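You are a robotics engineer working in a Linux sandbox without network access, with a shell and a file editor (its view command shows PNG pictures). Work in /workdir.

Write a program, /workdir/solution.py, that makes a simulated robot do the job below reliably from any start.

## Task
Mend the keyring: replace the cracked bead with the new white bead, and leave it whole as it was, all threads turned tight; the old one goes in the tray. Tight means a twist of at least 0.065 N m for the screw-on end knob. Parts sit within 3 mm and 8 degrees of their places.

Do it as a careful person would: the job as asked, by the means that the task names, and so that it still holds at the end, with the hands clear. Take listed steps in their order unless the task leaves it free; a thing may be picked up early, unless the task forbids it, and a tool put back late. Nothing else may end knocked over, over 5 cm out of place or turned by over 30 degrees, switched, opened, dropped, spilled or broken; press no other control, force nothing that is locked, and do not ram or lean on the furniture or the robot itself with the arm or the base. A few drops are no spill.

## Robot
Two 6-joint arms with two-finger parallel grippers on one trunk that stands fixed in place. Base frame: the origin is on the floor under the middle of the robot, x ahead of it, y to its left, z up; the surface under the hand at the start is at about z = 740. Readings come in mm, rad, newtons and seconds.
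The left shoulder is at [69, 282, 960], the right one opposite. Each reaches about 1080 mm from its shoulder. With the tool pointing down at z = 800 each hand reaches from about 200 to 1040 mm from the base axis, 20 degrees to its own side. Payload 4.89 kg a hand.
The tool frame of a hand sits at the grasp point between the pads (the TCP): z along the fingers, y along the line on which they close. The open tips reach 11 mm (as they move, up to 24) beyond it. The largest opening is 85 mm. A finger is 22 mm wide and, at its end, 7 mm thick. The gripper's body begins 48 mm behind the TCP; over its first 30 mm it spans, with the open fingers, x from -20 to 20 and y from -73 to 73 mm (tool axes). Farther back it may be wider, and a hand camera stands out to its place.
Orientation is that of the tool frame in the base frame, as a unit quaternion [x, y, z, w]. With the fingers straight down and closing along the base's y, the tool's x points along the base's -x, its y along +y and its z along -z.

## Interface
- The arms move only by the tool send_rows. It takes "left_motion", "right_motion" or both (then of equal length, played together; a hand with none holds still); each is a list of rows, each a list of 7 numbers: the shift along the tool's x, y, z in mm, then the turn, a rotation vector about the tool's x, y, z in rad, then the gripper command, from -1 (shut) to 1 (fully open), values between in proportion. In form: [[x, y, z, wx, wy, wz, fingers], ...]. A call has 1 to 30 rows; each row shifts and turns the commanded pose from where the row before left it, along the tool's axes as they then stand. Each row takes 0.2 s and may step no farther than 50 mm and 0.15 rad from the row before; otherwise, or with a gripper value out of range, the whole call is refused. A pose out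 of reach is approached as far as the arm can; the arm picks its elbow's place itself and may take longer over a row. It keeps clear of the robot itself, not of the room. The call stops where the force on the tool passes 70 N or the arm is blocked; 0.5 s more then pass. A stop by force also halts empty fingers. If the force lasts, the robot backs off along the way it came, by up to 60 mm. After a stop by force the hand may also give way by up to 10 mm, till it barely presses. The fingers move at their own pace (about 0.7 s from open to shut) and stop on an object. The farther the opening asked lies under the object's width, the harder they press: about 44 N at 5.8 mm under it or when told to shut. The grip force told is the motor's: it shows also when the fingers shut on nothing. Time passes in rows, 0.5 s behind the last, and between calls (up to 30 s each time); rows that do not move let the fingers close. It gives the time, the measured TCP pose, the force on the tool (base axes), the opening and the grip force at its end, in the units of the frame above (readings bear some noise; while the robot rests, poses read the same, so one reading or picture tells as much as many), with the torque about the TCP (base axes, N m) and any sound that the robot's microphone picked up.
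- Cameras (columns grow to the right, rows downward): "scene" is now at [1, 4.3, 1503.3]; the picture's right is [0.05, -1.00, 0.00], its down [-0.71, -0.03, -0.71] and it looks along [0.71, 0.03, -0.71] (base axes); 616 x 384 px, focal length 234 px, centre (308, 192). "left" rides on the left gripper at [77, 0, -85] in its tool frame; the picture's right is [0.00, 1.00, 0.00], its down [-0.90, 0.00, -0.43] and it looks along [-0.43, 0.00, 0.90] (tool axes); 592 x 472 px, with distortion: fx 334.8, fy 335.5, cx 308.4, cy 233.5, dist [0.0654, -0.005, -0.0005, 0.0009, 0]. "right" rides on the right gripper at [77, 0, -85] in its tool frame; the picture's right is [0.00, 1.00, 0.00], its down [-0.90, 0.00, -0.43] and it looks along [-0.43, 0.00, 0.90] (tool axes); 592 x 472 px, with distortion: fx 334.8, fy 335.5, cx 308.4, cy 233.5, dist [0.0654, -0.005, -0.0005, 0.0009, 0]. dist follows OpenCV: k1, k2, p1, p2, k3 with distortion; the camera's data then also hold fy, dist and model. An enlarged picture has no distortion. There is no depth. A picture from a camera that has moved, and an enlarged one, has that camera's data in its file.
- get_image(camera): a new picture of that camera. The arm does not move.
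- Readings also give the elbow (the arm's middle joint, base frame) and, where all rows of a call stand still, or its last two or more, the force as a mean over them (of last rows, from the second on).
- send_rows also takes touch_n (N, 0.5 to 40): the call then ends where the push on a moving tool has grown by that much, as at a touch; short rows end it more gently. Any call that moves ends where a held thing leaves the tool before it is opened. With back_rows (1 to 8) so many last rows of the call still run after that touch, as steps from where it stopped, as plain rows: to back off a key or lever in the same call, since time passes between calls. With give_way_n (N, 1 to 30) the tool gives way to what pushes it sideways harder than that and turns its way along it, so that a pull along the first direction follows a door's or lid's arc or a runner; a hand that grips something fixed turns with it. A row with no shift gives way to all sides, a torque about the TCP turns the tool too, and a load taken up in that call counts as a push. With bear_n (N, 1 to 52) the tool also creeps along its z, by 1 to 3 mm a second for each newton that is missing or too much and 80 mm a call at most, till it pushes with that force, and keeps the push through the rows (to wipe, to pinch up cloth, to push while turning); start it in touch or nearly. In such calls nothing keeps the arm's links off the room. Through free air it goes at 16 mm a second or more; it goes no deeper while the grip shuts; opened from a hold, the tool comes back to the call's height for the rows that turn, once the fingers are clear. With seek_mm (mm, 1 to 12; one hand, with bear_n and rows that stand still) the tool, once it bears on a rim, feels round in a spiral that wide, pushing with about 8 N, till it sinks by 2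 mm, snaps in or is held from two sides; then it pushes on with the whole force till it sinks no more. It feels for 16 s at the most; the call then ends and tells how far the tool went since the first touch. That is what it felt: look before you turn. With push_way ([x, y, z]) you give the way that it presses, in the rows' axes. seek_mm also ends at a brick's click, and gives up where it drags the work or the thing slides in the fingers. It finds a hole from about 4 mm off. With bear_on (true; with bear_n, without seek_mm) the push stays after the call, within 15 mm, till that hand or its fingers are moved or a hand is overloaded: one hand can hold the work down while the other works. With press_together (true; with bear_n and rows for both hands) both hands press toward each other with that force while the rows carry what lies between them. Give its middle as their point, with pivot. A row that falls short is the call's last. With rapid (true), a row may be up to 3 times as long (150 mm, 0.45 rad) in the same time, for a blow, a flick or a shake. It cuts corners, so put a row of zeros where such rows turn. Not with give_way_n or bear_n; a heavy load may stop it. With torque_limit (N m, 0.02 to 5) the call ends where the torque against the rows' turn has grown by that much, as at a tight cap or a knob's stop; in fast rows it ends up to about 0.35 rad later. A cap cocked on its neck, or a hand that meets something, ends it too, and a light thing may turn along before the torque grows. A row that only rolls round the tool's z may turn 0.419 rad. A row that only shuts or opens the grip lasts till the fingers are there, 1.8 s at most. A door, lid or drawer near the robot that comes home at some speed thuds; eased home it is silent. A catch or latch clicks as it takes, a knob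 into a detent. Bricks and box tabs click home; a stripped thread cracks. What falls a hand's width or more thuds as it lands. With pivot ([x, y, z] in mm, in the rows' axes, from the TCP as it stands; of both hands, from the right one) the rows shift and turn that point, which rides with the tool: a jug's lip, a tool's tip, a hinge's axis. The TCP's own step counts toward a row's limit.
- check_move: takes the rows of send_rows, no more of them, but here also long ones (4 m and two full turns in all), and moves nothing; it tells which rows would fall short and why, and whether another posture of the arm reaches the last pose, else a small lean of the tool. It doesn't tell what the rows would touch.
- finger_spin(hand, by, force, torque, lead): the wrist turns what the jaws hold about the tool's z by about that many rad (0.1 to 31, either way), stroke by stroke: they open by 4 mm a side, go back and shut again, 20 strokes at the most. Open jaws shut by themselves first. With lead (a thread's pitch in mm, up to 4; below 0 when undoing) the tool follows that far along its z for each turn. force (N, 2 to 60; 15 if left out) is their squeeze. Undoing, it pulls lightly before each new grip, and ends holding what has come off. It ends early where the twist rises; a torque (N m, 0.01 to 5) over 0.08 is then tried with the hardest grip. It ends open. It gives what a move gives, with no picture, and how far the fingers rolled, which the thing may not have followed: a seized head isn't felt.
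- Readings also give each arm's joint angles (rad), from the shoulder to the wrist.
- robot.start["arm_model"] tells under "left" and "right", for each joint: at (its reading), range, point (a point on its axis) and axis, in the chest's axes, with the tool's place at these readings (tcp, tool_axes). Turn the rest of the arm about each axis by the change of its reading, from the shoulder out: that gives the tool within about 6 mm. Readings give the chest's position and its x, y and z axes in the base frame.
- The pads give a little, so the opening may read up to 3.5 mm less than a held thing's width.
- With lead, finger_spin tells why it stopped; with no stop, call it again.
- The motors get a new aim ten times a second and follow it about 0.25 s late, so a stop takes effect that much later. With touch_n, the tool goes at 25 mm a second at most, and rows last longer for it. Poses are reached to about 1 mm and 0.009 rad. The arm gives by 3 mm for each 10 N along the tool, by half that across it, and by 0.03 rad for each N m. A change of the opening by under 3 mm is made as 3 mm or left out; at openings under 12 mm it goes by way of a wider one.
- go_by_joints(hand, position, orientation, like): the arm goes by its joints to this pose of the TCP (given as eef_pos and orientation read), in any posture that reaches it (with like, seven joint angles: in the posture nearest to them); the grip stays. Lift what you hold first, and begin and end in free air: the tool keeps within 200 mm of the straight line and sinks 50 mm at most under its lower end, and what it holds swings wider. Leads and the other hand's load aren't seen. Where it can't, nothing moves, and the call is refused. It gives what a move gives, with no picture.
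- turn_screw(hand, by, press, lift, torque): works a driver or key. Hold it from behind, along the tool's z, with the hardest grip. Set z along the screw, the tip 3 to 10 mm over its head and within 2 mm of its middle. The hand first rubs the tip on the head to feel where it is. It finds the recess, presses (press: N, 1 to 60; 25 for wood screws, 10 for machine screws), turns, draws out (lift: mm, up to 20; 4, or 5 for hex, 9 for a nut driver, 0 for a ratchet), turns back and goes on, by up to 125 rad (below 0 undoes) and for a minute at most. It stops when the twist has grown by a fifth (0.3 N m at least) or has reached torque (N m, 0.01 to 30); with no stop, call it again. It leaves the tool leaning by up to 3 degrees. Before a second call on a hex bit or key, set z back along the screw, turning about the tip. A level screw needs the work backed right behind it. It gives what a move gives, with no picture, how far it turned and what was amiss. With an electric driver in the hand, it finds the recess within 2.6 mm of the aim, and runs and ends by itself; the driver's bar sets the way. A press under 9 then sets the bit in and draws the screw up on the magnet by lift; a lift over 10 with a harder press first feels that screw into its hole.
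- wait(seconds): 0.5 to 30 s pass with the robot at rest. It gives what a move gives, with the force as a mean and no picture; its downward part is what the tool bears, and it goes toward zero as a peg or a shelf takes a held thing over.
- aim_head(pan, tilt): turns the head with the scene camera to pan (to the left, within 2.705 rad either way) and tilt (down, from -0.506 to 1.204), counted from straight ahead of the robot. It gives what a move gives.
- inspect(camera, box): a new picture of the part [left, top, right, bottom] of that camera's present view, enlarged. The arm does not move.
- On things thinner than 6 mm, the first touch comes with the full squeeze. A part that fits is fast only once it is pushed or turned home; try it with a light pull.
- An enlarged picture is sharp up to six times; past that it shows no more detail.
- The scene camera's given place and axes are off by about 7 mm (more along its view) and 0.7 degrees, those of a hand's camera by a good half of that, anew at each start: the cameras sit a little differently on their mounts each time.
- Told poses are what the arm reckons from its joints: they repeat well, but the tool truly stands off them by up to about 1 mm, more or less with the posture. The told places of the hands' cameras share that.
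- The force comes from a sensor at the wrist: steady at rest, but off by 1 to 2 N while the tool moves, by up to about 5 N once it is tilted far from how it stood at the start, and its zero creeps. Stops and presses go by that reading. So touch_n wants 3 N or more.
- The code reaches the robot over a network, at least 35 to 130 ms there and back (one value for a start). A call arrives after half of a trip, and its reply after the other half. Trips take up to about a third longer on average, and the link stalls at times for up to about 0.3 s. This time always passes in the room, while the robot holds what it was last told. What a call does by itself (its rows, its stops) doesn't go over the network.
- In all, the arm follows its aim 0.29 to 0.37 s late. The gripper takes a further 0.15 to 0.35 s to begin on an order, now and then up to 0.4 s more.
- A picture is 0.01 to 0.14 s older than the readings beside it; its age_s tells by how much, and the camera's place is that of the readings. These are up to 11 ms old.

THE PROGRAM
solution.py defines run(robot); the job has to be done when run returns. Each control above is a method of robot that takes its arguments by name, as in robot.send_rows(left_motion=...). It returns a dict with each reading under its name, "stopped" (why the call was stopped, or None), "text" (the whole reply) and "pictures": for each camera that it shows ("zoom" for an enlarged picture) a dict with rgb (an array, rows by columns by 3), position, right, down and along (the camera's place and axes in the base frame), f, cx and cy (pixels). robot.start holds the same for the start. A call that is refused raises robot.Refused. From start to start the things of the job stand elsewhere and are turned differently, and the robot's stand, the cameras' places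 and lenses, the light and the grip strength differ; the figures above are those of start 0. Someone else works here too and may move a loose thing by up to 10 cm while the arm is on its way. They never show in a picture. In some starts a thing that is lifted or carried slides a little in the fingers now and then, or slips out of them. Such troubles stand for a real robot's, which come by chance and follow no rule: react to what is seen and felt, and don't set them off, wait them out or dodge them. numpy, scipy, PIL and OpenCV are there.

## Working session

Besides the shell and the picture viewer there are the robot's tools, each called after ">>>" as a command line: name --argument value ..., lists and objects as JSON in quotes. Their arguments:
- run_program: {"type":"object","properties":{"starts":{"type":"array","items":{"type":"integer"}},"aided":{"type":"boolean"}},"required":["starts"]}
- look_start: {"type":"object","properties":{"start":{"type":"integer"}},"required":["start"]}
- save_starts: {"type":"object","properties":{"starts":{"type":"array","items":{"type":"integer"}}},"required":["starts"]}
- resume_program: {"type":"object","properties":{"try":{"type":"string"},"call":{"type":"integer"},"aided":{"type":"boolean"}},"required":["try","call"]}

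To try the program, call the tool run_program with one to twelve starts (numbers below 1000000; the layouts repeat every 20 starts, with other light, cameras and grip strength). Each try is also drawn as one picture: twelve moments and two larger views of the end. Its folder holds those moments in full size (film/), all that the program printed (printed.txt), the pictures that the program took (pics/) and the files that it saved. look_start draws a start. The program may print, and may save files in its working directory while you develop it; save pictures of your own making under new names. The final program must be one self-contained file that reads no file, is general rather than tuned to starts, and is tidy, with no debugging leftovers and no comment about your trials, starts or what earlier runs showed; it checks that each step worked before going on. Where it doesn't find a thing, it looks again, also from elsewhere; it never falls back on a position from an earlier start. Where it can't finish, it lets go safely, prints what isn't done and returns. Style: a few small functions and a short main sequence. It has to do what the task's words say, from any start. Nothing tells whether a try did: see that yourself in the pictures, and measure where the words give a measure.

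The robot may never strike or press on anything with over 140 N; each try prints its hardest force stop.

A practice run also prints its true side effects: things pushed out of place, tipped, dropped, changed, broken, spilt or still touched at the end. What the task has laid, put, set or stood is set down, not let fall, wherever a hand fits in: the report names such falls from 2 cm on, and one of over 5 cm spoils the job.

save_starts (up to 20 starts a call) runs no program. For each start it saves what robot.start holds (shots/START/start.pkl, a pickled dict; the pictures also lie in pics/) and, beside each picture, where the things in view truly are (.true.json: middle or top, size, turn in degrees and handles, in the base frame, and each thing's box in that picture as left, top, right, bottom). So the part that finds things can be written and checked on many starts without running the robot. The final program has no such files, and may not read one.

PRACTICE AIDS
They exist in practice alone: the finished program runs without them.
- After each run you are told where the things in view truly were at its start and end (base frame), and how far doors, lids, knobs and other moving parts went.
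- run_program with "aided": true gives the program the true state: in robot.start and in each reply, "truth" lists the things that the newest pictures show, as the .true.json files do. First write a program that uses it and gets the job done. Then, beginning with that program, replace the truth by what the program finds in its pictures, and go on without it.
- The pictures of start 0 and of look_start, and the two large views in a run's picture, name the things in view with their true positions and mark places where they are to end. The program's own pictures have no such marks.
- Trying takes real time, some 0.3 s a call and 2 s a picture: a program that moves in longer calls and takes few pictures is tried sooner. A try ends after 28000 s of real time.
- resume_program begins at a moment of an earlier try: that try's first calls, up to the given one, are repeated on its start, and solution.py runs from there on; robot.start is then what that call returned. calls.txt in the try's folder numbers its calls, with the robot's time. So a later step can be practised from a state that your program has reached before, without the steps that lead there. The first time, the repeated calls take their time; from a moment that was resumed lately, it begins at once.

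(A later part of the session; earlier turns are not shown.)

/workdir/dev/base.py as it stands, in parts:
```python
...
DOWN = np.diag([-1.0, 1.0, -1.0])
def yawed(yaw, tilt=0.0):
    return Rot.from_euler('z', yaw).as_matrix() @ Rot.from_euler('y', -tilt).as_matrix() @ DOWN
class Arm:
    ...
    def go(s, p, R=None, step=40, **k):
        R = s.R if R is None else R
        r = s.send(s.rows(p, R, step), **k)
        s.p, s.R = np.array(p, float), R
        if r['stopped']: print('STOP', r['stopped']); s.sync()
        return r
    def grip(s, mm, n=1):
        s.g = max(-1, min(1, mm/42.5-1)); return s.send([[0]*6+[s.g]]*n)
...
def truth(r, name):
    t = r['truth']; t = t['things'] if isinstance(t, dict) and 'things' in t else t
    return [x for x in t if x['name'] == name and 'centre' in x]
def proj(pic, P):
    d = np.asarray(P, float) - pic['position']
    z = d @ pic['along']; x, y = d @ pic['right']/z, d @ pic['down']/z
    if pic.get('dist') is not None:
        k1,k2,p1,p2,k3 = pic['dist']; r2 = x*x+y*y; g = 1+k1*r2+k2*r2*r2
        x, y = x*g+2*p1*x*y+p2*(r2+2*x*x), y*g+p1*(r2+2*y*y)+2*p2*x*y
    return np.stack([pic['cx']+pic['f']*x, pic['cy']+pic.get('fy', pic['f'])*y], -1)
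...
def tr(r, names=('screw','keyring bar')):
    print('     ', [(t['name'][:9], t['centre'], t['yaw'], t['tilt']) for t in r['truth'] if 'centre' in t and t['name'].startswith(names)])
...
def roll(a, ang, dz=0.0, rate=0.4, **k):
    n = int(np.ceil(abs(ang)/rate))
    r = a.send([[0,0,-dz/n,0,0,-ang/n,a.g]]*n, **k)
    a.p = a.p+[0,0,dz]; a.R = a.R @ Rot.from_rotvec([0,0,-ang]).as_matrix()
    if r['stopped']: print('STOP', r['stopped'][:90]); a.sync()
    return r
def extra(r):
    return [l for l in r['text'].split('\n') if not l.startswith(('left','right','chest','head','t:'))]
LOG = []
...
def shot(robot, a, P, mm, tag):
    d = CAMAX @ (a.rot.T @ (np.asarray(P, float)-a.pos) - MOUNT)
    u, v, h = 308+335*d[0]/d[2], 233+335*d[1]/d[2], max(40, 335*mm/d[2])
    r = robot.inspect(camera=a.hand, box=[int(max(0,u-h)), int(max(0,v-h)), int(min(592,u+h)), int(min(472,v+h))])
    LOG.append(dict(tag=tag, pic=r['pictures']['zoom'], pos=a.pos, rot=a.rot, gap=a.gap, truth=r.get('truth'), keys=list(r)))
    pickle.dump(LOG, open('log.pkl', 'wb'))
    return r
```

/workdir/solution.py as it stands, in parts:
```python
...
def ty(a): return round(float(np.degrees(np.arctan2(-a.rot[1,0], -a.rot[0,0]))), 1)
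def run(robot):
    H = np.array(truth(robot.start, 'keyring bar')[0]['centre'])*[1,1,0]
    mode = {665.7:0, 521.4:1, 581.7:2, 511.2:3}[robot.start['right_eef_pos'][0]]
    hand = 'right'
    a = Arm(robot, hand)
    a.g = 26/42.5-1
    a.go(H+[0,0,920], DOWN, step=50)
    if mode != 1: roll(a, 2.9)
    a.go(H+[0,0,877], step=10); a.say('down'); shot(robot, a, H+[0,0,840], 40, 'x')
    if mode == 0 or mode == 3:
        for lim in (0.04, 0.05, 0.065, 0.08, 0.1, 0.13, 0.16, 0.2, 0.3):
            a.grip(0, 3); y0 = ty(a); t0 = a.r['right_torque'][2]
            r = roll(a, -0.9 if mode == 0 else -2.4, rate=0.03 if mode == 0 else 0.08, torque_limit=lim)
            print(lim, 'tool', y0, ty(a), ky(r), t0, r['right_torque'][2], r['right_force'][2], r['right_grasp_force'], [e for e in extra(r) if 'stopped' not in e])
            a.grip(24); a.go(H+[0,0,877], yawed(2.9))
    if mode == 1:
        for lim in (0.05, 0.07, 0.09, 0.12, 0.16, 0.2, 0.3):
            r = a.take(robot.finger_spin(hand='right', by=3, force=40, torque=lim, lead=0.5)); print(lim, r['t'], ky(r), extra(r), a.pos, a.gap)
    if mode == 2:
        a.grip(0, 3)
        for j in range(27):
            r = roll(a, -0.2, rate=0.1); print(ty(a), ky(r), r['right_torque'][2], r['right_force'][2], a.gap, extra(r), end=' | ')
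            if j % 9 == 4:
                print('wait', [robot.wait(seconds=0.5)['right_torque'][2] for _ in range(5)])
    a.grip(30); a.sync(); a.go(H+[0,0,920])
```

```bash
cd /workdir; cat > dev/e6.py <<'EOF'
TIP = 23.7
PARTS = dict(knob=('screw-on end knob',14,13,1.5,852), bicone=('large blue bicone',17,18,3,834), rondelle=('gold rondelle',14,8,1.3,826), cracked=('cracked bead',19,17,3,809), white=('white bead',19,17,3,809))
def settle(a, p, R=None, step=40):
    p = np.array(p, float)
    a.go(p, R, step=step)
    for i in range(3):
        e = p - a.pos
        if np.abs(e).max() < 0.3: break
        a.go(a.p+e)
        print('   settle', e.round(1), (p-a.pos).round(1))
def where(r, k, H, on_bar=False):
    c = truth(r, PARTS[k][0])
    c = [t for t in c if not (np.hypot(*(np.array(t['centre'])-H)[:2]) < 6 and 785 < t['centre'][2] < 808)]
    return (c[0]['centre'], c[0]['tilt'], c[0]['yaw']) if c else None
def run(robot):
    H = np.array(truth(robot.start, 'tray')[0]['centre'] if truth(robot.start, 'tray') else [1002,47,0])*[1,1,0]+[-150,5,0]
    hand = 'left' if H[0] > 840 else 'right'
    b = Arm(robot, 'left' if hand == 'right' else 'right')
    b.go([500, 420*np.sign(b.p[1]), 1130], step=50)
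    u, v = proj(robot.start['pictures']['scene'], H+[0,-40,760])
    r = robot.inspect(camera='scene', box=[int(u-50), int(v-50), int(u+50), int(v+50)]); LOG.append(dict(tag='scene', pic=r['pictures']['zoom'], truth=r['truth']))
    a = Arm(robot, hand)
    a.g = 30/42.5-1
    def note(m, k): print(m, k, a.r['t'], a.pos, a.force, a.gap, a.r[hand+'_grasp_force'], where(a.r, k, H), [e[:110] for e in extra(a.r)])
    def inhand(k, tag):
        shot(robot, a, a.pos-[0,0,22], 24, tag+':'+k); note(tag, k)
    def lower(p, k):
        a.go(np.array(p)+[0,0,5], step=4, touch_n=4)
        if not a.r['stopped']: a.go(np.array(p)-[0,0,2], step=0.7, touch_n=3)
        note('lowered', k)
    a.go([H[0]-120, H[1]-40, max(a.p[2],1060)], DOWN, step=50)
    a.go(H+[-40,-40,980]); shot(robot, a, H+[0,-40,750], 1000, 'survey')
    j7 = a.r[hand+'_joint angles'][6]; mid = j7 if hand == 'right' else -j7
    print('mid', mid, [l for l in a.r['text'].split('\n') if 'allow' in l])
    a.go(H+[0,0,915])
    cur = 0
    for yaw in (2.4, 0.8, -0.8, -2.4):
        roll(a, mid+yaw-cur); cur = mid+yaw; shot(robot, a, H+[0,0,790], 70, 'cal')
    roll(a, -0.4)
    settle(a, H+[0,0,877.2], step=10)
    for i in range(9):
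        a.grip(0, 2); a.go(a.p+[0,0,0.4]); roll(a, 5.6); note('stroke', 'knob')
        if i < 8: a.grip(23); roll(a, -5.6)
    roll(a, -2.8-mid)
    spots = dict(knob=H+[-45,-48,0], bicone=H+[-75,30,0], rondelle=H+[-40,-110,0])
    for k in ('knob', 'bicone', 'rondelle', 'cracked'):
        name, w, h, c, z = PARTS[k]
        if k != 'knob':
            a.go(H+[0,0,895], DOWN); shot(robot, a, H+[0,0,845], 28, 'bar:'+k)
            settle(a, H+[0,0,z+c+TIP], step=10); a.grip(w-4.5, 3)
        inhand(k, 'gripped')
        a.go([*a.p[:2], 895], step=6); inhand(k, 'lifted')
        if k == 'cracked':
            T = H+[145,-5,0]; R = yawed(mid, 0.6); p = T+[0,0,766]-R[:,2]*18
            a.go([*p[:2], 895], R); note('over', k); a.go(p+[0,0,12]); a.go(p-[0,0,8], step=1, touch_n=4); note('tray', k)
            a.grip(30, 2); a.go([*p[:2], 840]); shot(robot, a, T+[0,0,756], 45, 'tray'); note('tray', k); a.go([*p[:2], 900]); continue
        S = spots[k]
        a.go(S+[0,0,895]); note('over', k); a.go(S+[0,0,795]); inhand(k, 'carried')
        lower(S+[0,0,748+c+TIP], k); a.grip(30, 2); a.go(S+[0,0,805], DOWN, step=10); shot(robot, a, S+[0,0,754], 24, 'parked:'+k); note('parked', k)
        a.go(S+[0,0,895])
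    for k in ('white', 'rondelle', 'bicone', 'knob'):
        name, w, h, c, z = PARTS[k]
        a.go(H+[-60,-40,930], DOWN); r = shot(robot, a, H+[0,-40,750], 1000, 'survey')
        for _ in range(2):
            if where(r, k, H) is None: print('lost', k); return
            S = np.array(where(r, k, H)[0])*[1,1,0]
            a.go(S+[0,0,895 if _ == 0 else 805]); a.go(S+[0,0,805]); r = shot(robot, a, S+[0,0,754], 24, 'board:'+k); print('seen', k, where(r, k, H))
            if where(r, k, H) is None: a.go(S+[0,0,900]); r = shot(robot, a, S+[0,0,754], 1000, 'survey')
            elif np.hypot(*(S-where(r, k, H)[0])[:2]) < 1: break
        settle(a, S+[0,0,748+c+TIP], step=10); a.grip(w-4.5, 3); inhand(k, 'gripped')
        a.go([*a.p[:2], 895]); note('up', k)
        settle(a, H+[0,0,858+c+TIP+12]); inhand(k, 'aim')
        settle(a, H+[0,0,858+c+TIP+2.5])
        a.go(a.p-[0,0,7], step=0.7, touch_n=3); note('enter', k); tr(a.r, ('keyring bar',))
        if k == 'knob': break
        if a.r['stopped']: inhand(k, 'stuck'); return
        lower([*a.p[:2], z+c+TIP], k); inhand(k, 'seated'); a.grip(30, 2); a.go(H+[0,0,895], DOWN, step=15); shot(robot, a, H+[0,0,845], 28, 'bar:'+k)
    z0 = a.pos[2]; inhand(k, 'seated')
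    a.grip(23, 2); a.go([H[0], H[1], z0], DOWN); roll(a, mid+2.8)
    for i in range(11):
        a.grip(0, 2); a.go(a.p-[0,0,0.45]); r = roll(a, -5.6, torque_limit=0.05); note('stroke', 'knob')
        a.grip(23, 2)
        if r['stopped']: break
        roll(a, 5.6)
    roll(a, 2); a.grip(0, 3); note('last', 'knob'); r = roll(a, -2, rate=0.08, torque_limit=0.12); note('tight', 'knob')
    a.grip(30, 2); a.go(H+[0,0,900]); shot(robot, a, H+[0,0,835], 40, 'end')
EOF
cat dev/base.py dev/e6.py | sed 's/^def run(robot):/def run0(robot):/' > solution.py; cat > dev/quiet.py <<'EOF'
def run(robot):
    import contextlib, traceback
    with open('out.txt', 'w', buffering=1) as f, contextlib.redirect_stdout(f):
        try: run0(robot)
        except Exception: traceback.print_exc(file=f)
    print(open('out.txt').read()[-300:])
EOF
cat dev/quiet.py >> solution.py
```

```text
(no output)
```

>>> run_program --starts '[0,1,2,3,4,6,7,8]' --aided true

```text
start 0: the program ran to its end; ended at 439 s after 294 calls; force stops 2, the hardest at 78 N; side effects: none; picture: runs/007_start0/film.png
truly, at the start (base frame, mm): keyring bar middle [752.0, 2.0, 805.0], turned 0.0 degrees; large blue bicone middle [752.0, 2.0, 792.0], turned 0.0 degrees; gold rondelle middle [752.0, 2.0, 805.0], turned 0.0 degrees; white bead middle [647.0, -73.0, 756.0], turned -19.0 degrees; gold rondelle middle [752.0, 2.0, 830.0], turned 0.0 degrees; large blue bicone middle [752.0, 2.0, 843.0], turned 0.0 degrees; screw-on end knob middle [752.0, 2.0, 858.0], turned 0.0 degrees; cracked bead middle [752.0, 2.0, 817.0], turned 0.0 degrees; tray top [902.0, -3.0, 752.0], turned 0.0 degrees; keyring leaflet middle [698.0, 271.0, 873.0], turned 1.0 degrees; green bead middle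 [602.0, -58.0, 756.0], turned 0.0 degrees; mending board middle [752.0, -38.0, 747.0], turned 0.0 degrees; slotted keyring holder middle [752.0, 2.0, 764.0], turned 0.0 degrees; yellow bead middle [577.0, -3.0, 756.0], turned 0.0 degrees; tray middle [902.0, -3.0, 758.0], turned 0.0 degrees
truly, at the end (base frame, mm): keyring bar middle [766.0, -42.0, 756.0], turned -88.0 degrees; large blue bicone middle [778.0, -41.0, 756.0], turned -87.0 degrees; gold rondelle middle [764.0, -42.0, 755.0], turned -88.0 degrees; white bead middle [732.0, -62.0, 756.0], turned 39.0 degrees; gold rondelle middle [739.0, -42.0, 756.0], turned -86.0 degrees; large blue bicone middle [725.0, -43.0, 756.0], turned -88.0 degrees; screw-on end knob middle [709.0, -43.0, 757.0], turned 104.0 degrees; cracked bead middle [751.0, -42.0, 757.0], turned -87.0 degrees; tray top [902.0, -3.0, 752.0], turned 0.0 degrees; slotted keyring holder middle [753.0, 2.0, 764.0], turned 1.0 degrees; mending board middle [752.0, -38.0, 747.0], turned 0.0 degrees; tray middle [902.0, -3.0, 758.0], turned 0.0 degrees; green bead middle [602.0, -58.0, 756.0], turned 0.0 degrees; yellow bead middle [577.0, -3.0, 756.0], turned 0.0 degrees; keyring leaflet middle [698.0, 271.0, 873.0], turned 1.0 degrees
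 the hardest at 78 N']
last knob 430.3 [750.4   6.5 871.4] [ 0.3 -0.8 -1. ] 0.0 35.4 ([709.0, -43.0, 757.0], 89, 104.0) ['stops so far: 2, the hardest at 78 N']
tight knob 436.1 [750.    6.4 871.8] [ 0.4 -0.4 -1.2] 0.0 34.8 ([709.0, -43.0, 757.0], 89, 104.0) ['stops so far: 2, the hardest at 78 N']

start 1: the program ran to its end; ended at 459 s after 287 calls; force stops 7, the hardest at 102 N; side effects: none; picture: runs/007_start1/film.png
truly, at the start (base frame, mm): keyring bar middle [802.0, 52.0, 805.0], turned 0.0 degrees; large blue bicone middle [802.0, 52.0, 792.0], turned 0.0 degrees; gold rondelle middle [802.0, 52.0, 805.0], turned 0.0 degrees; white bead middle [710.0, 4.0, 756.0], turned 135.0 degrees; gold rondelle middle [802.0, 52.0, 830.0], turned 0.0 degrees; large blue bicone middle [802.0, 52.0, 843.0], turned 0.0 degrees; screw-on end knob middle [802.0, 52.0, 858.0], turned 0.0 degrees; cracked bead middle [802.0, 52.0, 817.0], turned 0.0 degrees; tray top [952.0, 47.0, 752.0], turned 0.0 degrees; keyring leaflet middle [827.0, 298.0, 873.0], turned 4.0 degrees; yellow bead middle [627.0, 47.0, 756.0], turned 0.0 degrees; slotted keyring holder middle [802.0, 52.0, 764.0], turned 0.0 degrees; green bead middle [652.0, -8.0, 756.0], turned 0.0 degrees; mending board middle [802.0, 12.0, 747.0], turned 0.0 degrees
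truly, at the end (base frame, mm): keyring bar middle [892.0, 50.0, 774.0], turned 87.0 degrees; large blue bicone middle [905.0, 50.0, 772.0], turned 87.0 degrees; gold rondelle middle [893.0, 51.0, 774.0], turned 87.0 degrees; white bead middle [852.0, 91.0, 756.0], turned -150.0 degrees; gold rondelle middle [868.0, 52.0, 780.0], turned 87.0 degrees; large blue bicone middle [855.0, 52.0, 782.0], turned 87.0 degrees; screw-on end knob middle [840.0, 53.0, 784.0], turned 88.0 degrees; cracked bead middle [880.0, 51.0, 777.0], turned 87.0 degrees; tray top [954.0, 47.0, 752.0], turned 0.0 degrees; slotted keyring holder middle [797.0, 52.0, 764.0], turned 0.0 degrees; mending board middle [802.0, 12.0, 747.0], turned 0.0 degrees; tray middle [954.0, 47.0, 758.0], turned 0.0 degrees; green bead middle [652.0, -8.0, 756.0], turned 0.0 degrees; keyring leaflet middle [824.0, 308.0, 873.0], turned 3.0 degrees; yellow bead middle [627.0, 47.0, 756.0], turned 0.0 degrees
, the hardest at 102 N']
last knob 450.3 [852.8  53.3 869.6] [-0.2 -1.1 -0.4] 0.0 32.9 ([840.0, 53.0, 784.0], 79, 88.0) ['stops so far: 7, the hardest at 102 N']
tight knob 456.1 [852.9  53.2 869.9] [ 0.1 -0.5 -0.3] 0.0 33.0 ([840.0, 53.0, 784.0], 79, 88.0) ['stops so far: 7, the hardest at 102 N']

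start 2: the program ran to its end; ended at 343 s after 248 calls; force stops 4, the hardest at 81 N; side effects: none; picture: runs/007_start2/film.png
truly, at the start (base frame, mm): keyring bar middle [752.0, 2.0, 805.0], turned 0.0 degrees; large blue bicone middle [752.0, 2.0, 792.0], turned 0.0 degrees; gold rondelle middle [752.0, 2.0, 805.0], turned 0.0 degrees; white bead middle [561.0, -51.0, 756.0], turned -37.0 degrees; gold rondelle middle [752.0, 2.0, 830.0], turned 0.0 degrees; large blue bicone middle [752.0, 2.0, 843.0], turned 0.0 degrees; screw-on end knob middle [752.0, 2.0, 858.0], turned 0.0 degrees; cracked bead middle [752.0, 2.0, 817.0], turned 0.0 degrees; tray top [902.0, -3.0, 752.0], turned 0.0 degrees; green bead middle [602.0, -58.0, 756.0], turned 0.0 degrees; keyring leaflet middle [796.0, 269.0, 873.0], turned 7.0 degrees; yellow bead middle [577.0, -3.0, 756.0], turned 0.0 degrees; mending board middle [752.0, -38.0, 747.0], turned 0.0 degrees; slotted keyring holder middle [752.0, 2.0, 764.0], turned 0.0 degrees
truly, at the end (base frame, mm): keyring bar middle [767.0, 79.0, 757.0], turned 107.0 degrees; large blue bicone middle [755.0, 75.0, 757.0], turned 107.0 degrees; gold rondelle middle [767.0, 79.0, 757.0], turned 107.0 degrees; white bead middle [857.0, 25.0, 757.0], turned 15.0 degrees; gold rondelle middle [791.0, 87.0, 757.0], turned 107.0 degrees; large blue bicone middle [803.0, 90.0, 757.0], turned 107.0 degrees; screw-on end knob middle [818.0, 95.0, 757.0], turned 107.0 degrees; cracked bead middle [779.0, 83.0, 757.0], turned 107.0 degrees; tray top [828.0, 8.0, 763.0], turned -19.0 degrees; tray middle [826.0, 8.0, 769.0], turned -19.0 degrees; slotted keyring holder middle [732.0, 1.0, 764.0], turned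 -3.0 degrees; mending board middle [752.0, -38.0, 747.0], turned 0.0 degrees; keyring leaflet middle [787.0, 314.0, 873.0], turned 3.0 degrees; green bead middle [602.0, -58.0, 756.0], turned 0.0 degrees; yellow bead middle [577.0, -3.0, 756.0], turned 0.0 degrees
e is now the measured one']
last knob 331.4 [829.9  45.1 794.2] [-0.3  0.5  0.7] 2.7 10.2 ([818.0, 95.0, 757.0], 90, 107.0) ['stops so far: 4, the hardest at 81 N']
tight knob 339.9 [830.5  45.3 796.2] [1.2 0.6 4.1] 3.0 10.2 ([818.0, 95.0, 757.0], 90, 107.0) ['stops so far: 4, the hardest at 81 N']

start 3: the program ran to its end; ended at 429 s after 290 calls; force stops 5, the hardest at 83 N; side effects: none; picture: runs/007_start3/film.png
truly, at the start (base frame, mm): keyring bar middle [752.0, 2.0, 805.0], turned 0.0 degrees; large blue bicone middle [752.0, 2.0, 792.0], turned 0.0 degrees; gold rondelle middle [752.0, 2.0, 805.0], turned 0.0 degrees; white bead middle [627.0, -3.0, 756.0], turned 0.0 degrees; gold rondelle middle [752.0, 2.0, 830.0], turned 0.0 degrees; large blue bicone middle [752.0, 2.0, 843.0], turned 0.0 degrees; screw-on end knob middle [752.0, 2.0, 858.0], turned 0.0 degrees; cracked bead middle [752.0, 2.0, 817.0], turned 0.0 degrees; tray top [902.0, -3.0, 752.0], turned 0.0 degrees; keyring leaflet middle [694.0, 265.0, 873.0], turned 13.0 degrees; yellow bead middle [577.0, -3.0, 756.0], turned 0.0 degrees; slotted keyring holder middle [752.0, 2.0, 764.0], turned 0.0 degrees; green bead middle [602.0, -58.0, 756.0], turned 0.0 degrees; mending board middle [752.0, -38.0, 747.0], turned 0.0 degrees
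truly, at the end (base frame, mm): keyring bar middle [799.0, 49.0, 761.0], turned -88.0 degrees; large blue bicone middle [786.0, 48.0, 758.0], turned -87.0 degrees; gold rondelle middle [799.0, 49.0, 760.0], turned -87.0 degrees; white bead middle [853.0, 50.0, 756.0], turned 4.0 degrees; gold rondelle middle [823.0, 50.0, 766.0], turned -87.0 degrees; large blue bicone middle [836.0, 51.0, 769.0], turned -87.0 degrees; screw-on end knob middle [851.0, 51.0, 773.0], turned -88.0 degrees; cracked bead middle [811.0, 50.0, 763.0], turned -87.0 degrees; tray top [902.0, -7.0, 752.0], turned 2.0 degrees; tray middle [902.0, -7.0, 758.0], turned 2.0 degrees; slotted keyring holder middle [752.0, -1.0, 764.0], turned -1.0 degrees; mending board middle [752.0, -38.0, 747.0], turned 0.0 degrees; keyring leaflet middle [692.0, 296.0, 873.0], turned 19.0 degrees; green bead middle [602.0, -58.0, 756.0], turned 0.0 degrees; yellow bead middle [577.0, -3.0, 756.0], turned 0.0 degrees
3.0], 77, -88.0) ['hardest press of base, trunk or arm so far: 74 N', 'stops so far: 6, the hardest at 83 N']
tight knob 426.2 [852.8  55.2 869.4] [ 0.2 -0.3  0.3] 0.0 28.0 ([851.0, 51.0, 773.0], 77, -88.0) ['hardest press of base, trunk or arm so far: 74 N', 'stops so far: 6, the hardest at 83 N']

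start 4: the program ran to its end; ended at 431 s after 291 calls; force stops 7, the hardest at 107 N; side effects: none; picture: runs/007_start4/film.png
truly, at the start (base frame, mm): keyring bar middle [802.0, 52.0, 805.0], turned 0.0 degrees; large blue bicone middle [802.0, 52.0, 792.0], turned 0.0 degrees; gold rondelle middle [802.0, 52.0, 805.0], turned 0.0 degrees; white bead middle [703.0, -52.0, 756.0], turned -115.0 degrees; gold rondelle middle [802.0, 52.0, 830.0], turned 0.0 degrees; large blue bicone middle [802.0, 52.0, 843.0], turned 0.0 degrees; screw-on end knob middle [802.0, 52.0, 858.0], turned 0.0 degrees; cracked bead middle [802.0, 52.0, 817.0], turned 0.0 degrees; tray top [952.0, 47.0, 752.0], turned 0.0 degrees; keyring leaflet middle [750.0, 287.0, 873.0], turned -3.0 degrees; green bead middle [652.0, -8.0, 756.0], turned 0.0 degrees; yellow bead middle [627.0, 47.0, 756.0], turned 0.0 degrees; mending board middle [802.0, 12.0, 747.0], turned 0.0 degrees; slotted keyring holder middle [802.0, 52.0, 764.0], turned 0.0 degrees
truly, at the end (base frame, mm): keyring bar middle [903.0, 53.0, 775.0], turned 94.0 degrees; large blue bicone middle [916.0, 53.0, 776.0], turned 94.0 degrees; gold rondelle middle [903.0, 53.0, 775.0], turned 94.0 degrees; white bead middle [851.0, 52.0, 756.0], turned -94.0 degrees; gold rondelle middle [878.0, 52.0, 774.0], turned 94.0 degrees; large blue bicone middle [865.0, 51.0, 773.0], turned 94.0 degrees; screw-on end knob middle [849.0, 51.0, 772.0], turned 94.0 degrees; cracked bead middle [890.0, 52.0, 775.0], turned 94.0 degrees; tray top [953.0, 47.0, 752.0], turned 0.0 degrees; slotted keyring holder middle [802.0, 52.0, 764.0], turned 0.0 degrees; mending board middle [802.0, 12.0, 747.0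], turned 0.0 degrees; tray middle [953.0, 47.0, 758.0], turned 0.0 degrees; green bead middle [652.0, -8.0, 756.0], turned 0.0 degrees; yellow bead middle [627.0, 47.0, 756.0], turned 0.0 degrees; keyring leaflet middle [751.0, 302.0, 873.0], turned -2.0 degrees
, the hardest at 107 N']
last knob 422.5 [854.   54.  871.3] [-0.3 -0.4  0.3] 0.0 31.0 ([849.0, 51.0, 772.0], 94, 94.0) ['stops so far: 7, the hardest at 107 N']
tight knob 428.1 [854.1  54.1 871.3] [-0.2 -0.5 -0.1] 0.0 30.7 ([849.0, 51.0, 772.0], 94, 94.0) ['stops so far: 7, the hardest at 107 N']

start 6: the program ran to its end; ended at 387 s after 270 calls; force stops 0; side effects: none; picture: runs/007_start6/film.png
truly, at the start (base frame, mm): keyring bar middle [852.0, 52.0, 805.0], turned 0.0 degrees; large blue bicone middle [852.0, 52.0, 792.0], turned 0.0 degrees; gold rondelle middle [852.0, 52.0, 805.0], turned 0.0 degrees; white bead middle [743.0, -26.0, 756.0], turned -47.0 degrees; gold rondelle middle [852.0, 52.0, 830.0], turned 0.0 degrees; large blue bicone middle [852.0, 52.0, 843.0], turned 0.0 degrees; screw-on end knob middle [852.0, 52.0, 858.0], turned 0.0 degrees; cracked bead middle [852.0, 52.0, 817.0], turned 0.0 degrees; tray top [1002.0, 47.0, 752.0], turned 0.0 degrees; yellow bead middle [677.0, 47.0, 756.0], turned 0.0 degrees; green bead middle [702.0, -8.0, 756.0], turned 0.0 degrees
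truly, at the end (base frame, mm): keyring bar middle [853.0, 52.0, 805.0], turned 0.0 degrees; large blue bicone middle [853.0, 51.0, 792.0], turned 0.0 degrees; gold rondelle middle [853.0, 51.0, 805.0], turned 0.0 degrees; white bead middle [852.0, 52.0, 817.0], turned -51.0 degrees; gold rondelle middle [852.0, 52.0, 830.0], turned 0.0 degrees; large blue bicone middle [852.0, 51.0, 843.0], turned 0.0 degrees; screw-on end knob middle [853.0, 52.0, 858.0], turned 133.0 degrees; cracked bead middle [1004.0, 45.0, 760.0], turned -13.0 degrees; tray top [1002.0, 47.0, 752.0], turned 0.0 degrees; slotted keyring holder middle [853.0, 52.0, 764.0], turned 1.0 degrees; mending board middle [852.0, 12.0, 747.0], turned 0.0 degrees; tray middle [1002.0, 47.0, 758.0], turned 0.0 degrees; green bead middle [702.0, -8.0, 756.0], turned 0.0 degrees; yellow bead middle [677.0, 47.0, 756.0], turned 0.0 degrees; keyring leaflet middle [886.0, 311.0, 873.0], turned 0.0 degrees
pped in row 19 (left hand): the torque grew by the amount asked; the commanded pose is 
tight knob 384.0 [852.4  51.8 876.7] [-0.1  0.8 -0.4] 13.7 30.2 ([852.0, 52.0, 858.0], 0, 133.0) ['stopped in row 19 (left hand): the torque grew by the amount asked; the commanded pose is now the measured one']

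start 7: the program ran to its end; ended at 445 s after 296 calls; force stops 4, the hardest at 82 N; side effects: none; picture: runs/007_start7/film.png
truly, at the start (base frame, mm): keyring bar middle [752.0, 2.0, 805.0], turned 0.0 degrees; white bead middle [594.0, -92.0, 756.0], turned -7.0 degrees; tray top [902.0, -3.0, 752.0], turned 0.0 degrees; keyring leaflet middle [660.0, 235.0, 873.0], turned 1.0 degrees; yellow bead middle [577.0, -3.0, 756.0], turned 0.0 degrees; green bead middle [602.0, -58.0, 756.0], turned 0.0 degrees; slotted keyring holder middle [752.0, 2.0, 764.0], turned 0.0 degrees; mending board middle [752.0, -38.0, 747.0], turned 0.0 degrees
truly, at the end (base frame, mm): keyring bar middle [872.0, 40.0, 759.0], turned 105.0 degrees; large blue bicone middle [860.0, 38.0, 760.0], turned 105.0 degrees; gold rondelle middle [872.0, 40.0, 759.0], turned 105.0 degrees; white bead middle [851.0, 54.0, 756.0], turned -7.0 degrees; gold rondelle middle [897.0, 43.0, 757.0], turned 105.0 degrees; large blue bicone middle [910.0, 44.0, 756.0], turned 105.0 degrees; screw-on end knob middle [925.0, 46.0, 756.0], turned 105.0 degrees; cracked bead middle [885.0, 41.0, 758.0], turned 105.0 degrees; tray top [902.0, -6.0, 752.0], turned 1.0 degrees; tray middle [902.0, -6.0, 758.0], turned 1.0 degrees; slotted keyring holder middle [752.0, -1.0, 764.0], turned 0.0 degrees; mending board middle [752.0, -38.0, 747.0], turned 0.0 degrees; keyring leaflet middle [673.0, 285.0, 873.0], turned 11.0 degrees; green bead middle [602.0, -58.0, 756.0], turned 3.0 degrees; yellow bead middle [577.0, -3.0, 756.0], turned 0.0 degrees
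6.0], 94, 105.0) ['hardest press of base, trunk or arm so far: 84 N', 'stops so far: 9, the hardest at 82 N']
tight knob 442.1 [852.2  53.3 873.4] [-0.6  0.2 -0.3] 0.0 26.3 ([925.0, 46.0, 756.0], 94, 105.0) ['hardest press of base, trunk or arm so far: 84 N', 'stops so far: 9, the hardest at 82 N']

start 8: the program ran to its end; ended at 237 s after 157 calls; force stops 0; side effects: none; picture: runs/007_start8/film.png
truly, at the start (base frame, mm): keyring bar middle [752.0, 2.0, 805.0], turned 0.0 degrees; large blue bicone middle [752.0, 2.0, 792.0], turned 0.0 degrees; white bead middle [661.0, -93.0, 756.0], turned -138.0 degrees; tray top [902.0, -3.0, 752.0], turned 0.0 degrees; green bead middle [602.0, -58.0, 756.0], turned 0.0 degrees; yellow bead middle [577.0, -3.0, 756.0], turned 0.0 degrees; keyring leaflet middle [825.0, 234.0, 873.0], turned -2.0 degrees; slotted keyring holder middle [752.0, 2.0, 764.0], turned 0.0 degrees; mending board middle [752.0, -38.0, 747.0], turned 0.0 degrees
truly, at the end (base frame, mm): keyring bar middle [752.0, 2.0, 805.0], turned 0.0 degrees; large blue bicone middle [752.0, 2.0, 792.0], turned 0.0 degrees; gold rondelle middle [752.0, 2.0, 805.0], turned 0.0 degrees; white bead middle [853.0, 51.0, 756.0], turned -141.0 degrees; gold rondelle middle [752.0, 2.0, 830.0], turned 0.0 degrees; large blue bicone middle [752.0, 2.0, 843.0], turned 0.0 degrees; screw-on end knob middle [752.0, 2.0, 858.0], turned 0.0 degrees; cracked bead middle [752.0, 2.0, 817.0], turned 0.0 degrees; tray top [902.0, -3.0, 752.0], turned 0.0 degrees; slotted keyring holder middle [752.0, 2.0, 764.0], turned 0.0 degrees; mending board middle [752.0, -38.0, 747.0], turned 0.0 degrees; tray middle [902.0, -3.0, 758.0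], turned 0.0 degrees; green bead middle [602.0, -58.0, 756.0], turned 0.0 degrees; yellow bead middle [577.0, -3.0, 756.0], turned 0.0 degrees; keyring leaflet middle [823.0, 305.0, 873.0], turned -10.0 degrees
852.6  51.  831.7] [-0.2 -0.3  0. ] 18.8 17.9 ([853.0, 51.0, 814.0], 0, -139.0) ['hardest press of base, trunk or arm so far: 50 N']
seated white 231.4 [852.6  51.  831.7] [-0.2 -0.3  0. ] 18.8 17.9 ([853.0, 51.0, 814.0], 0, -139.0) ['hardest press of base, trunk or arm so far: 50 N']
lost rondelle
```

```bash
cd /workdir; cut -c1-170 runs/007_start6/out.txt; python3 -c "
import pickle
for e in pickle.load(open('runs/007_start6/log.pkl','rb')):
    print(e['tag'],[(t['centre'][:2],t['yaw']) for t in e['truth'] if 'leaf' in t['name']],end='; ')
"
sed -i "s/    H = np.array(truth(robot.start, 'tray').*/    H = np.array((truth(robot.start, 'keyring bar') or truth(robot.start, 'slotted keyring holder'))[0]['centre'])*[1,1,0]/" dev/e6.py
cat dev/base.py dev/e6.py | sed 's/^def run(robot):/def run0(robot):/' > solution.py; cat dev/quiet.py >> solution.py
```

```text
mid -0.34 ["left joints allow a turn about the tool's z of: [3.316, -2.618]"]
   settle [ 0.3  1.2 -0.3] [-0.9 -0.9  0.9]
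   settle [-0.9 -0.9  0.9] [ 0.4  0.2 -0.4]
   settle [ 0.4  0.2 -0.4] [ 0.3  0.1 -0.4]
stroke knob 26.5 [852.1  51.8 878.1] [ 0.2  0.5 -0.4] 14.1 29.6 ([852.0, 52.0, 859.0], 0, -39.0) []
stroke knob 37.1 [852.3  51.8 877.8] [-0.5  1.7 -1.4] 14.1 29.6 ([852.0, 52.0, 859.0], 0, -78.0) []
stroke knob 47.6 [852.1  52.1 878.4] [-0.2  1.3 -0.9] 13.7 29.9 ([852.0, 52.0, 860.0], 0, -117.0) []
stroke knob 58.4 [852.3  51.8 879.1] [-0.1  1.7 -0.9] 14.1 30.2 ([852.0, 52.0, 860.0], 0, -156.0) []
stroke knob 68.9 [852.1  51.8 879.4] [-0.4  0.2 -0.2] 13.7 30.0 ([852.0, 52.0, 861.0], 0, 165.0) []
stroke knob 79.2 [852.1  52.1 879.4] [-0.1  0.4 -0.2] 13.7 30.2 ([852.0, 52.0, 861.0], 0, 125.0) []
stroke knob 89.7 [852.1  51.8 879.9] [ 0.2  0.9 -0.7] 13.7 29.8 ([852.0, 52.0, 861.0], 0, 86.0) []
stroke knob 100.4 [852.   52.2 880.4] [-0.5  0.6 -1.3] 14.1 29.8 ([852.0, 52.0, 862.0], 0, 47.0) []
stroke knob 111.2 [852.1  52.  881.3] [ 0.   1.9 -0.4] 14.1 29.4 ([852.0, 52.0, 862.0], 0, 8.0) []
gripped knob 113.2 [852.   51.9 881.2] [-0.6  1.4 -0.8] 14.1 29.5 ([852.0, 52.0, 862.0], 0, -134.0) []
lifted knob 114.6 [851.8  52.1 895. ] [-0.8  1.5 -1.7] 14.1 29.7 ([852.0, 52.0, 876.0], 0, -134.0) []
over knob 115.7 [806.7   2.9 895.1] [ 0.2  0.8 -1.1] 14.1 30.1 ([807.0, 3.0, 876.0], 0, -134.0) []
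carried knob 117.0 [807.1   3.8 795.7] [0.1 1.  0.1] 14.1 29.7 ([807.0, 4.0, 777.0], 0, -134.0) []
STOP stopped in row 10 (left hand): the force on the tool changed by as much as was asked; the commanded pose now lies on the row's line, as far along as the tool got
lowered knob 121.5 [807.    3.8 773.4] [-0.8  1.2 -0.3] 14.1 29.4 ([807.0, 4.0, 755.0], 0, -134.0) ['stopped in row 10 (left hand): the force on the tool changed by as mu
parked knob 124.4 [807.7   3.8 804.8] [ 0.2  1.3 -1.6] 30.0 0.0 ([807.0, 4.0, 755.0], 0, -134.0) []
   settle [ 0.   0.3 -0.4] [ 0.1  0.3 -0.2]
gripped bicone 131.1 [851.8  51.5 860. ] [ 0.1  1.5 -0.5] 18.1 14.5 ([853.0, 52.0, 843.0], 0, 3.0) []
lifted bicone 133.1 [851.7  51.5 895. ] [-0.5  0.9 -0.4] 18.1 14.3 ([853.0, 52.0, 878.0], 0, 3.0) []
over bicone 134.4 [776.9  81.1 895.3] [ 0.7  1.4 -1.1] 18.1 14.2 ([778.0, 81.0, 878.0], 0, 3.0) []
carried bicone 135.7 [777.   81.1 794.5] [-0.8  1.5 -0.9] 18.1 14.8 ([778.0, 81.0, 778.0], 0, 3.0) []
lowered bicone 140.2 [777.   81.1 774. ] [-0.7  1.   1.8] 18.1 14.7 ([778.0, 81.0, 757.0], 0, 3.0) []
parked bicone 143.1 [776.5  81.4 805.4] [-0.5  1.7 -1.4] 30.0 0.1 ([778.0, 81.0, 757.0], 0, 3.0) []
   settle [ 0.1  0.4 -0.7] [0.  0.3 0.7]
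   settle [0.  0.3 0.7] [ 0.1 -0.7 -0.5]
   settle [ 0.1 -0.7 -0.5] [ 0.3  0.3 -0.3]
gripped rondelle 152.0 [851.9  51.5 850.5] [ 0.2  0.7 -0.9] 14.1 13.9 ([853.0, 52.0, 830.0], 0, 3.0) []
lifted rondelle 154.3 [851.9  51.7 896. ] [-0.6  1.1 -1.2] 14.1 13.3 ([853.0, 52.0, 875.0], 0, 3.0) []
over rondelle 156.6 [812.4 -58.1 895.4] [-0.4  0.3 -0.8] 14.1 12.8 ([814.0, -58.0, 875.0], 0, 3.0) []
carried rondelle 158.6 [813.  -58.5 796. ] [-0.5  1.1 -0.4] 14.1 13.4 ([814.0, -59.0, 776.0], 0, 3.0) []
lowered rondelle 163.1 [812.4 -59.  772.4] [0.5 0.4 0.4] 14.1 13.1 ([814.0, -59.0, 752.0], 0, 3.0) []
parked rondelle 166.2 [812.2 -58.8 806.1] [-0.1  0.2 -1.1] 30.4 0.1 ([814.0, -59.0, 752.0], 0, 3.0) []
   settle [ 0.5  0.5 -0.8] [-0.4  0.2  0.1]
   settle [-0.4  0.2  0.1] [-0.6 -0.6  0.2]
   settle [-0.6 -0.6  0.2] [0.2 0.5 0.1]
gripped cracked 176.8 [851.8  51.6 835.6] [ 0.   0.8 -0.9] 18.8 12.3 ([853.0, 52.0, 817.0], 0, 3.0) []
lifted cracked 179.5 [851.7  51.7 895.6] [-0.1  1.7 -1.2] 18.8 11.4 ([853.0, 52.0, 878.0], 0, 3.0) []
over cracked 181.5 [987.2  50.5 895.4] [-0.1  1.7 -0.9] 18.8 12.2 ([998.0, 47.0, 881.0], 34, -16.0) []
STOP stopped in row 20 (left hand): the force on the tool changed by as much as was asked; the commanded pose now lies on the row's line, as far along as the tool got
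tray cracked 187.4 [986.6  50.6 777.8] [0.7 1.7 1.7] 18.8 12.0 ([997.0, 47.0, 764.0], 34, -16.0) ['the left forearm leant on something, up to 6 N', 'stopped in row 20 (le
tray cracked 189.9 [987.6  50.4 839.3] [-0.3  1.5 -1. ] 30.4 0.0 ([1004.0, 45.0, 760.0], 0, -13.0) []
seen white ([743.0, -26.0, 756.0], 0, -47.0)
   settle [ 0.2 -0.8 -0.2] [-0.2  0.3 -0.2]
   settle [-0.2  0.3 -0.2] [-0.2  0.2 -0.1]
gripped white 200.4 [743.2 -26.3 774.8] [-1.   1.8 -1.6] 18.8 11.8 ([743.0, -26.0, 757.0], 0, -47.0) []
up white 202.0 [743. -25. 895.] [-0.3  1.7 -1.4] 18.8 12.2 ([743.0, -25.0, 877.0], 0, -47.0) []
   settle [ 0.1 -0.8  0.3] [ 0.1  0.3 -0.3]
aim white 204.3 [851.9  51.7 897. ] [ 0.   0.6 -1.1] 18.8 11.9 ([852.0, 52.0, 879.0], 0, -47.0) []
   settle [ 0.2 -0.8 -0.2] [-0.2  0.3  0.1]
enter white 208.8 [851.9  51.9 879.9] [-0.4  1.2 -0.1] 18.8 11.9 ([852.0, 52.0, 862.0], 0, -47.0) []
      [('keyring b', [853.0, 52.0, 805.0], 3.0, 0)]
lowered white 214.2 [851.9  52.1 835.4] [-0.3  0.4  1.1] 18.8 11.9 ([852.0, 52.0, 817.0], 0, -47.0) []
seated white 214.2 [851.9  52.1 835.4] [-0.3  0.4  1.1] 18.8 11.9 ([852.0, 52.0, 817.0], 0, -47.0) []
seen rondelle ([814.0, -59.0, 752.0], 0, 3.0)
   settle [ 0.1 -0.5 -0.6] [ 0.1 -0.5 -0.6]
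   settle [ 0.1 -0.5 -0.6] [0.2 0.5 0.6]
   settle [0.2 0.5 0.6] [0.2 0.4 0.5]
gripped rondelle 227.4 [813.8 -59.4 772.4] [-1.3  1.3 -1.2] 14.1 13.7 ([814.0, -59.0, 753.0], 1, 4.0) []
up rondelle 229.0 [814.  -58.4 895.5] [-0.7  0.9 -0.9] 14.1 13.0 ([814.0, -58.0, 876.0], 1, 4.0) []
   settle [ 0.3 -0.3 -0.4] [-0.7 -0.7 -0.4]
   settle [-0.7 -0.7 -0.4] [0.  0.9 0.5]
   settle [0.  0.9 0.5] [ 0.2 -0.3 -0.5]
aim rondelle 232.9 [851.8  52.3 895.5] [-0.6  1.  -0.6] 14.1 12.7 ([852.0, 52.0, 876.0], 1, 4.0) []
   settle [ 0.3 -0.8 -1.3] [-0.8 -0.3  0.3]
   settle [-0.8 -0.3  0.3] [0.4 0.8 0.5]
   settle [0.4 0.8 0.5] [ 0.4 -0.6 -0.5]
enter rondelle 239.1 [851.8  52.4 878.4] [-0.6  1.  -0.7] 14.1 13.4 ([851.0, 52.0, 859.0], 1, 4.0) []
      [('keyring b', [853.0, 52.0, 805.0], 3.0, 1)]
lowered rondelle 243.6 [851.9  52.6 849.8] [-0.6  1.  -0.2] 14.1 13.6 ([852.0, 53.0, 830.0], 1, 4.0) []
seated rondelle 243.6 [851.9  52.6 849.8] [-0.6  1.  -0.2] 14.1 13.6 ([852.0, 53.0, 830.0], 1, 4.0) []
seen bicone ([778.0, 81.0, 757.0], 0, 3.0)
   settle [ 0.4 -1.1 -0.3] [ 0.2 -0.3 -0.2]
gripped bicone 254.9 [777.8  81.3 774.9] [-0.5  0.9 -0.3] 18.1 14.2 ([778.0, 81.0, 758.0], 1, 4.0) []
up bicone 256.4 [778.3  81.2 894.9] [ 0.3  0.4 -0.9] 18.1 13.7 ([778.0, 81.0, 878.0], 1, 4.0) []
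   settle [ 0.  -0.8 -0.6] [-0.1  0.1  0.5]
   settle [-0.1  0.1  0.5] [ 0.   0.1 -0.5]
   settle [ 0.   0.1 -0.5] [ 0.1 -0.1  0.7]
aim bicone 260.1 [851.9  52.1 896. ] [-0.3  1.3 -0.6] 18.1 13.2 ([852.0, 52.0, 879.0], 1, 4.0) []
   settle [ 0.2 -1.  -0.9] [-0.1  0.1  0.7]
   settle [-0.1  0.1  0.7] [ 0.1 -0.3 -0.4]
   settle [ 0.1 -0.3 -0.4] [ 0.1 -0.3 -0.3]
enter bicone 266.4 [851.8  51.3 880. ] [ 0.5  1.5 -0.7] 18.1 14.1 ([852.0, 51.0, 863.0], 1, 4.0) []
      [('keyring b', [853.0, 52.0, 805.0], 3.0, 0)]
lowered bicone 270.5 [852.1  51.9 860. ] [-0.9  1.1  1.8] 18.1 14.0 ([852.0, 52.0, 843.0], 1, 4.0) []
seated bicone 270.5 [852.1  51.9 860. ] [-0.9  1.1  1.8] 18.1 14.0 ([852.0, 52.0, 843.0], 1, 4.0) []
seen knob ([807.0, 4.0, 755.0], 0, -134.0)
   settle [ 0.4 -0.5 -1.3] [ 0.4 -0.1  1.2]
   settle [ 0.4 -0.1  1.2] [-0.3  0.  -0.2]
gripped knob 282.4 [807.3   4.  773.7] [-0.5  1.5 -0.3] 14.1 12.8 ([807.0, 4.0, 755.0], 3, -133.0) []
up knob 284.0 [807.6   4.4 895.5] [-0.5  1.9 -0.9] 14.1 13.7 ([807.0, 5.0, 877.0], 3, -133.0) []
   settle [ 0.2 -0.5 -0.6] [ 0.2 -0.7 -0.6]
   settle [ 0.2 -0.7 -0.6] [0.2 0.4 0.4]
   settle [0.2 0.4 0.4] [0.2 0.3 0.3]
aim knob 287.6 [851.8  51.7 894.9] [-0.7  1.4  0.2] 14.1 13.1 ([852.0, 52.0, 876.0], 3, -133.0) []
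   settle [ 0.4 -1.1 -1.2] [0.2 0.  0.5]
   settle [0.2 0.  0.5] [ 0.2 -0.1  0.4]
   settle [ 0.2 -0.1  0.4] [-0.7  0.1 -0.8]
STOP stopped in row 10 (left hand): the force on the tool changed by as much as was asked; the commanded pose now lies on the row's line, as far along as the tool got
enter knob 294.2 [852.5  52.3 879.9] [-1.1  1.8  0.6] 14.1 12.8 ([852.0, 52.0, 861.0], 0, -133.0) ['stopped in row 10 (left hand): the force on the tool changed by as muc
      [('keyring b', [852.0, 52.0, 805.0], 2.0, 0)]
seated knob 294.2 [852.5  52.3 879.9] [-1.1  1.8  0.6] 14.1 12.8 ([852.0, 52.0, 861.0], 0, -133.0) ['stopped in row 10 (left hand): the force on the tool changed by as mu
stroke knob 305.0 [852.3  51.4 879.6] [-0.6  0.4 -0.5] 14.1 29.8 ([852.0, 52.0, 861.0], 0, -95.0) []
stroke knob 315.7 [851.8  51.6 879.5] [-0.4  1.4  0.6] 13.7 29.4 ([851.0, 52.0, 860.0], 1, -56.0) []
stroke knob 327.9 [852.8  51.5 878.3] [-0.3  0.8 -0.2] 13.7 29.5 ([852.0, 52.0, 860.0], 0, -16.0) []
stroke knob 338.7 [852.3  51.5 877.8] [-0.1  2.2 -0.2] 13.7 30.0 ([852.0, 52.0, 860.0], 0, 23.0) []
stroke knob 349.6 [852.4  51.3 877.4] [ 0.1  1.4 -0.5] 14.1 29.8 ([852.0, 52.0, 859.0], 0, 62.0) []
stroke knob 360.3 [852.1  51.9 876.9] [-0.2  1.7 -0.6] 13.7 29.6 ([851.0, 52.0, 859.0], 1, 102.0) []
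STOP stopped in row 12 (left hand): the torque grew by the amount asked; the commanded pose is 
stroke knob 372.2 [852.4  51.8 876.7] [-0.2  0.8 -1.1] 14.1 29.7 ([853.0, 52.0, 858.0], 0, -146.0) ['stopped in row 12 (left hand): the torque grew by the amount asked; t
last knob 377.2 [852.5  51.8 876.7] [-0.3  1.5 -1.5] 13.7 30.0 ([853.0, 52.0, 858.0], 0, -146.0) []
STOP stopped in row 19 (left hand): the torque grew by the amount asked; the commanded pose is 
tight knob 384.0 [852.4  51.8 876.7] [-0.1  0.8 -0.4] 13.7 30.2 ([852.0, 52.0, 858.0], 0, 133.0) ['stopped in row 19 (left hand): the torque grew by the amount asked; the
scene []; survey [([892.0, 288.0], 5.0)]; cal [([892.0, 288.0], 5.0)]; cal [([892.0, 288.0], 5.0)]; cal [([892.0, 288.0], 5.0)]; cal [([892.0, 288.0], 5.0)]; gripped:knob [([892.0, 288.0], 5.0)]; lifted:knob [([892.0, 288.0], 5.0)]; carried:knob [([892.0, 288.0], 5.0)]; parked:knob [([892.0, 288.0], 5.0)]; bar:bicone [([892.0, 288.0], 5.0)]; gripped:bicone [([892.0, 288.0], 5.0)]; lifted:bicone [([892.0, 288.0], 5.0)]; carried:bicone [([892.0, 288.0], 5.0)]; parked:bicone [([892.0, 288.0], 5.0)]; bar:rondelle [([892.0, 288.0], 5.0)]; gripped:rondelle [([892.0, 288.0], 5.0)]; lifted:rondelle [([892.0, 288.0], 5.0)]; carried:rondelle [([892.0, 288.0], 5.0)]; parked:rondelle [([892.0, 288.0], 5.0)]; bar:cracked [([892.0, 288.0], 5.0)]; gripped:cracked [([892.0, 288.0], 5.0)]; lifted:cracked [([892.0, 288.0], 5.0)]; tray [([886.0, 311.0], 0.0)]; survey [([886.0, 311.0], 0.0)]; board:white [([886.0, 311.0], 0.0)]; gripped:white [([886.0, 311.0], 0.0)]; aim:white [([886.0, 311.0], 0.0)]; seated:white [([886.0, 311.0], 0.0)]; bar:white [([886.0, 311.0], 0.0)]; survey [([886.0, 311.0], 0.0)]; board:rondelle [([886.0, 311.0], 0.0)]; gripped:rondelle [([886.0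, 311.0], 0.0)]; aim:rondelle [([886.0, 311.0], 0.0)]; seated:rondelle [([886.0, 311.0], 0.0)]; bar:rondelle [([886.0, 311.0], 0.0)]; survey [([886.0, 311.0], 0.0)]; board:bicone [([886.0, 311.0], 0.0)]; gripped:bicone [([886.0, 311.0], 0.0)]; aim:bicone [([886.0, 311.0], 0.0)]; seated:bicone [([886.0, 311.0], 0.0)]; bar:bicone [([886.0, 311.0], 0.0)]; survey [([886.0, 311.0], 0.0)]; board:knob [([886.0, 311.0], 0.0)]; gripped:knob [([886.0, 311.0], 0.0)]; aim:knob [([886.0, 311.0], 0.0)]; seated:knob [([886.0, 311.0], 0.0)]; end [([886.0, 311.0], 0.0)]; 
```

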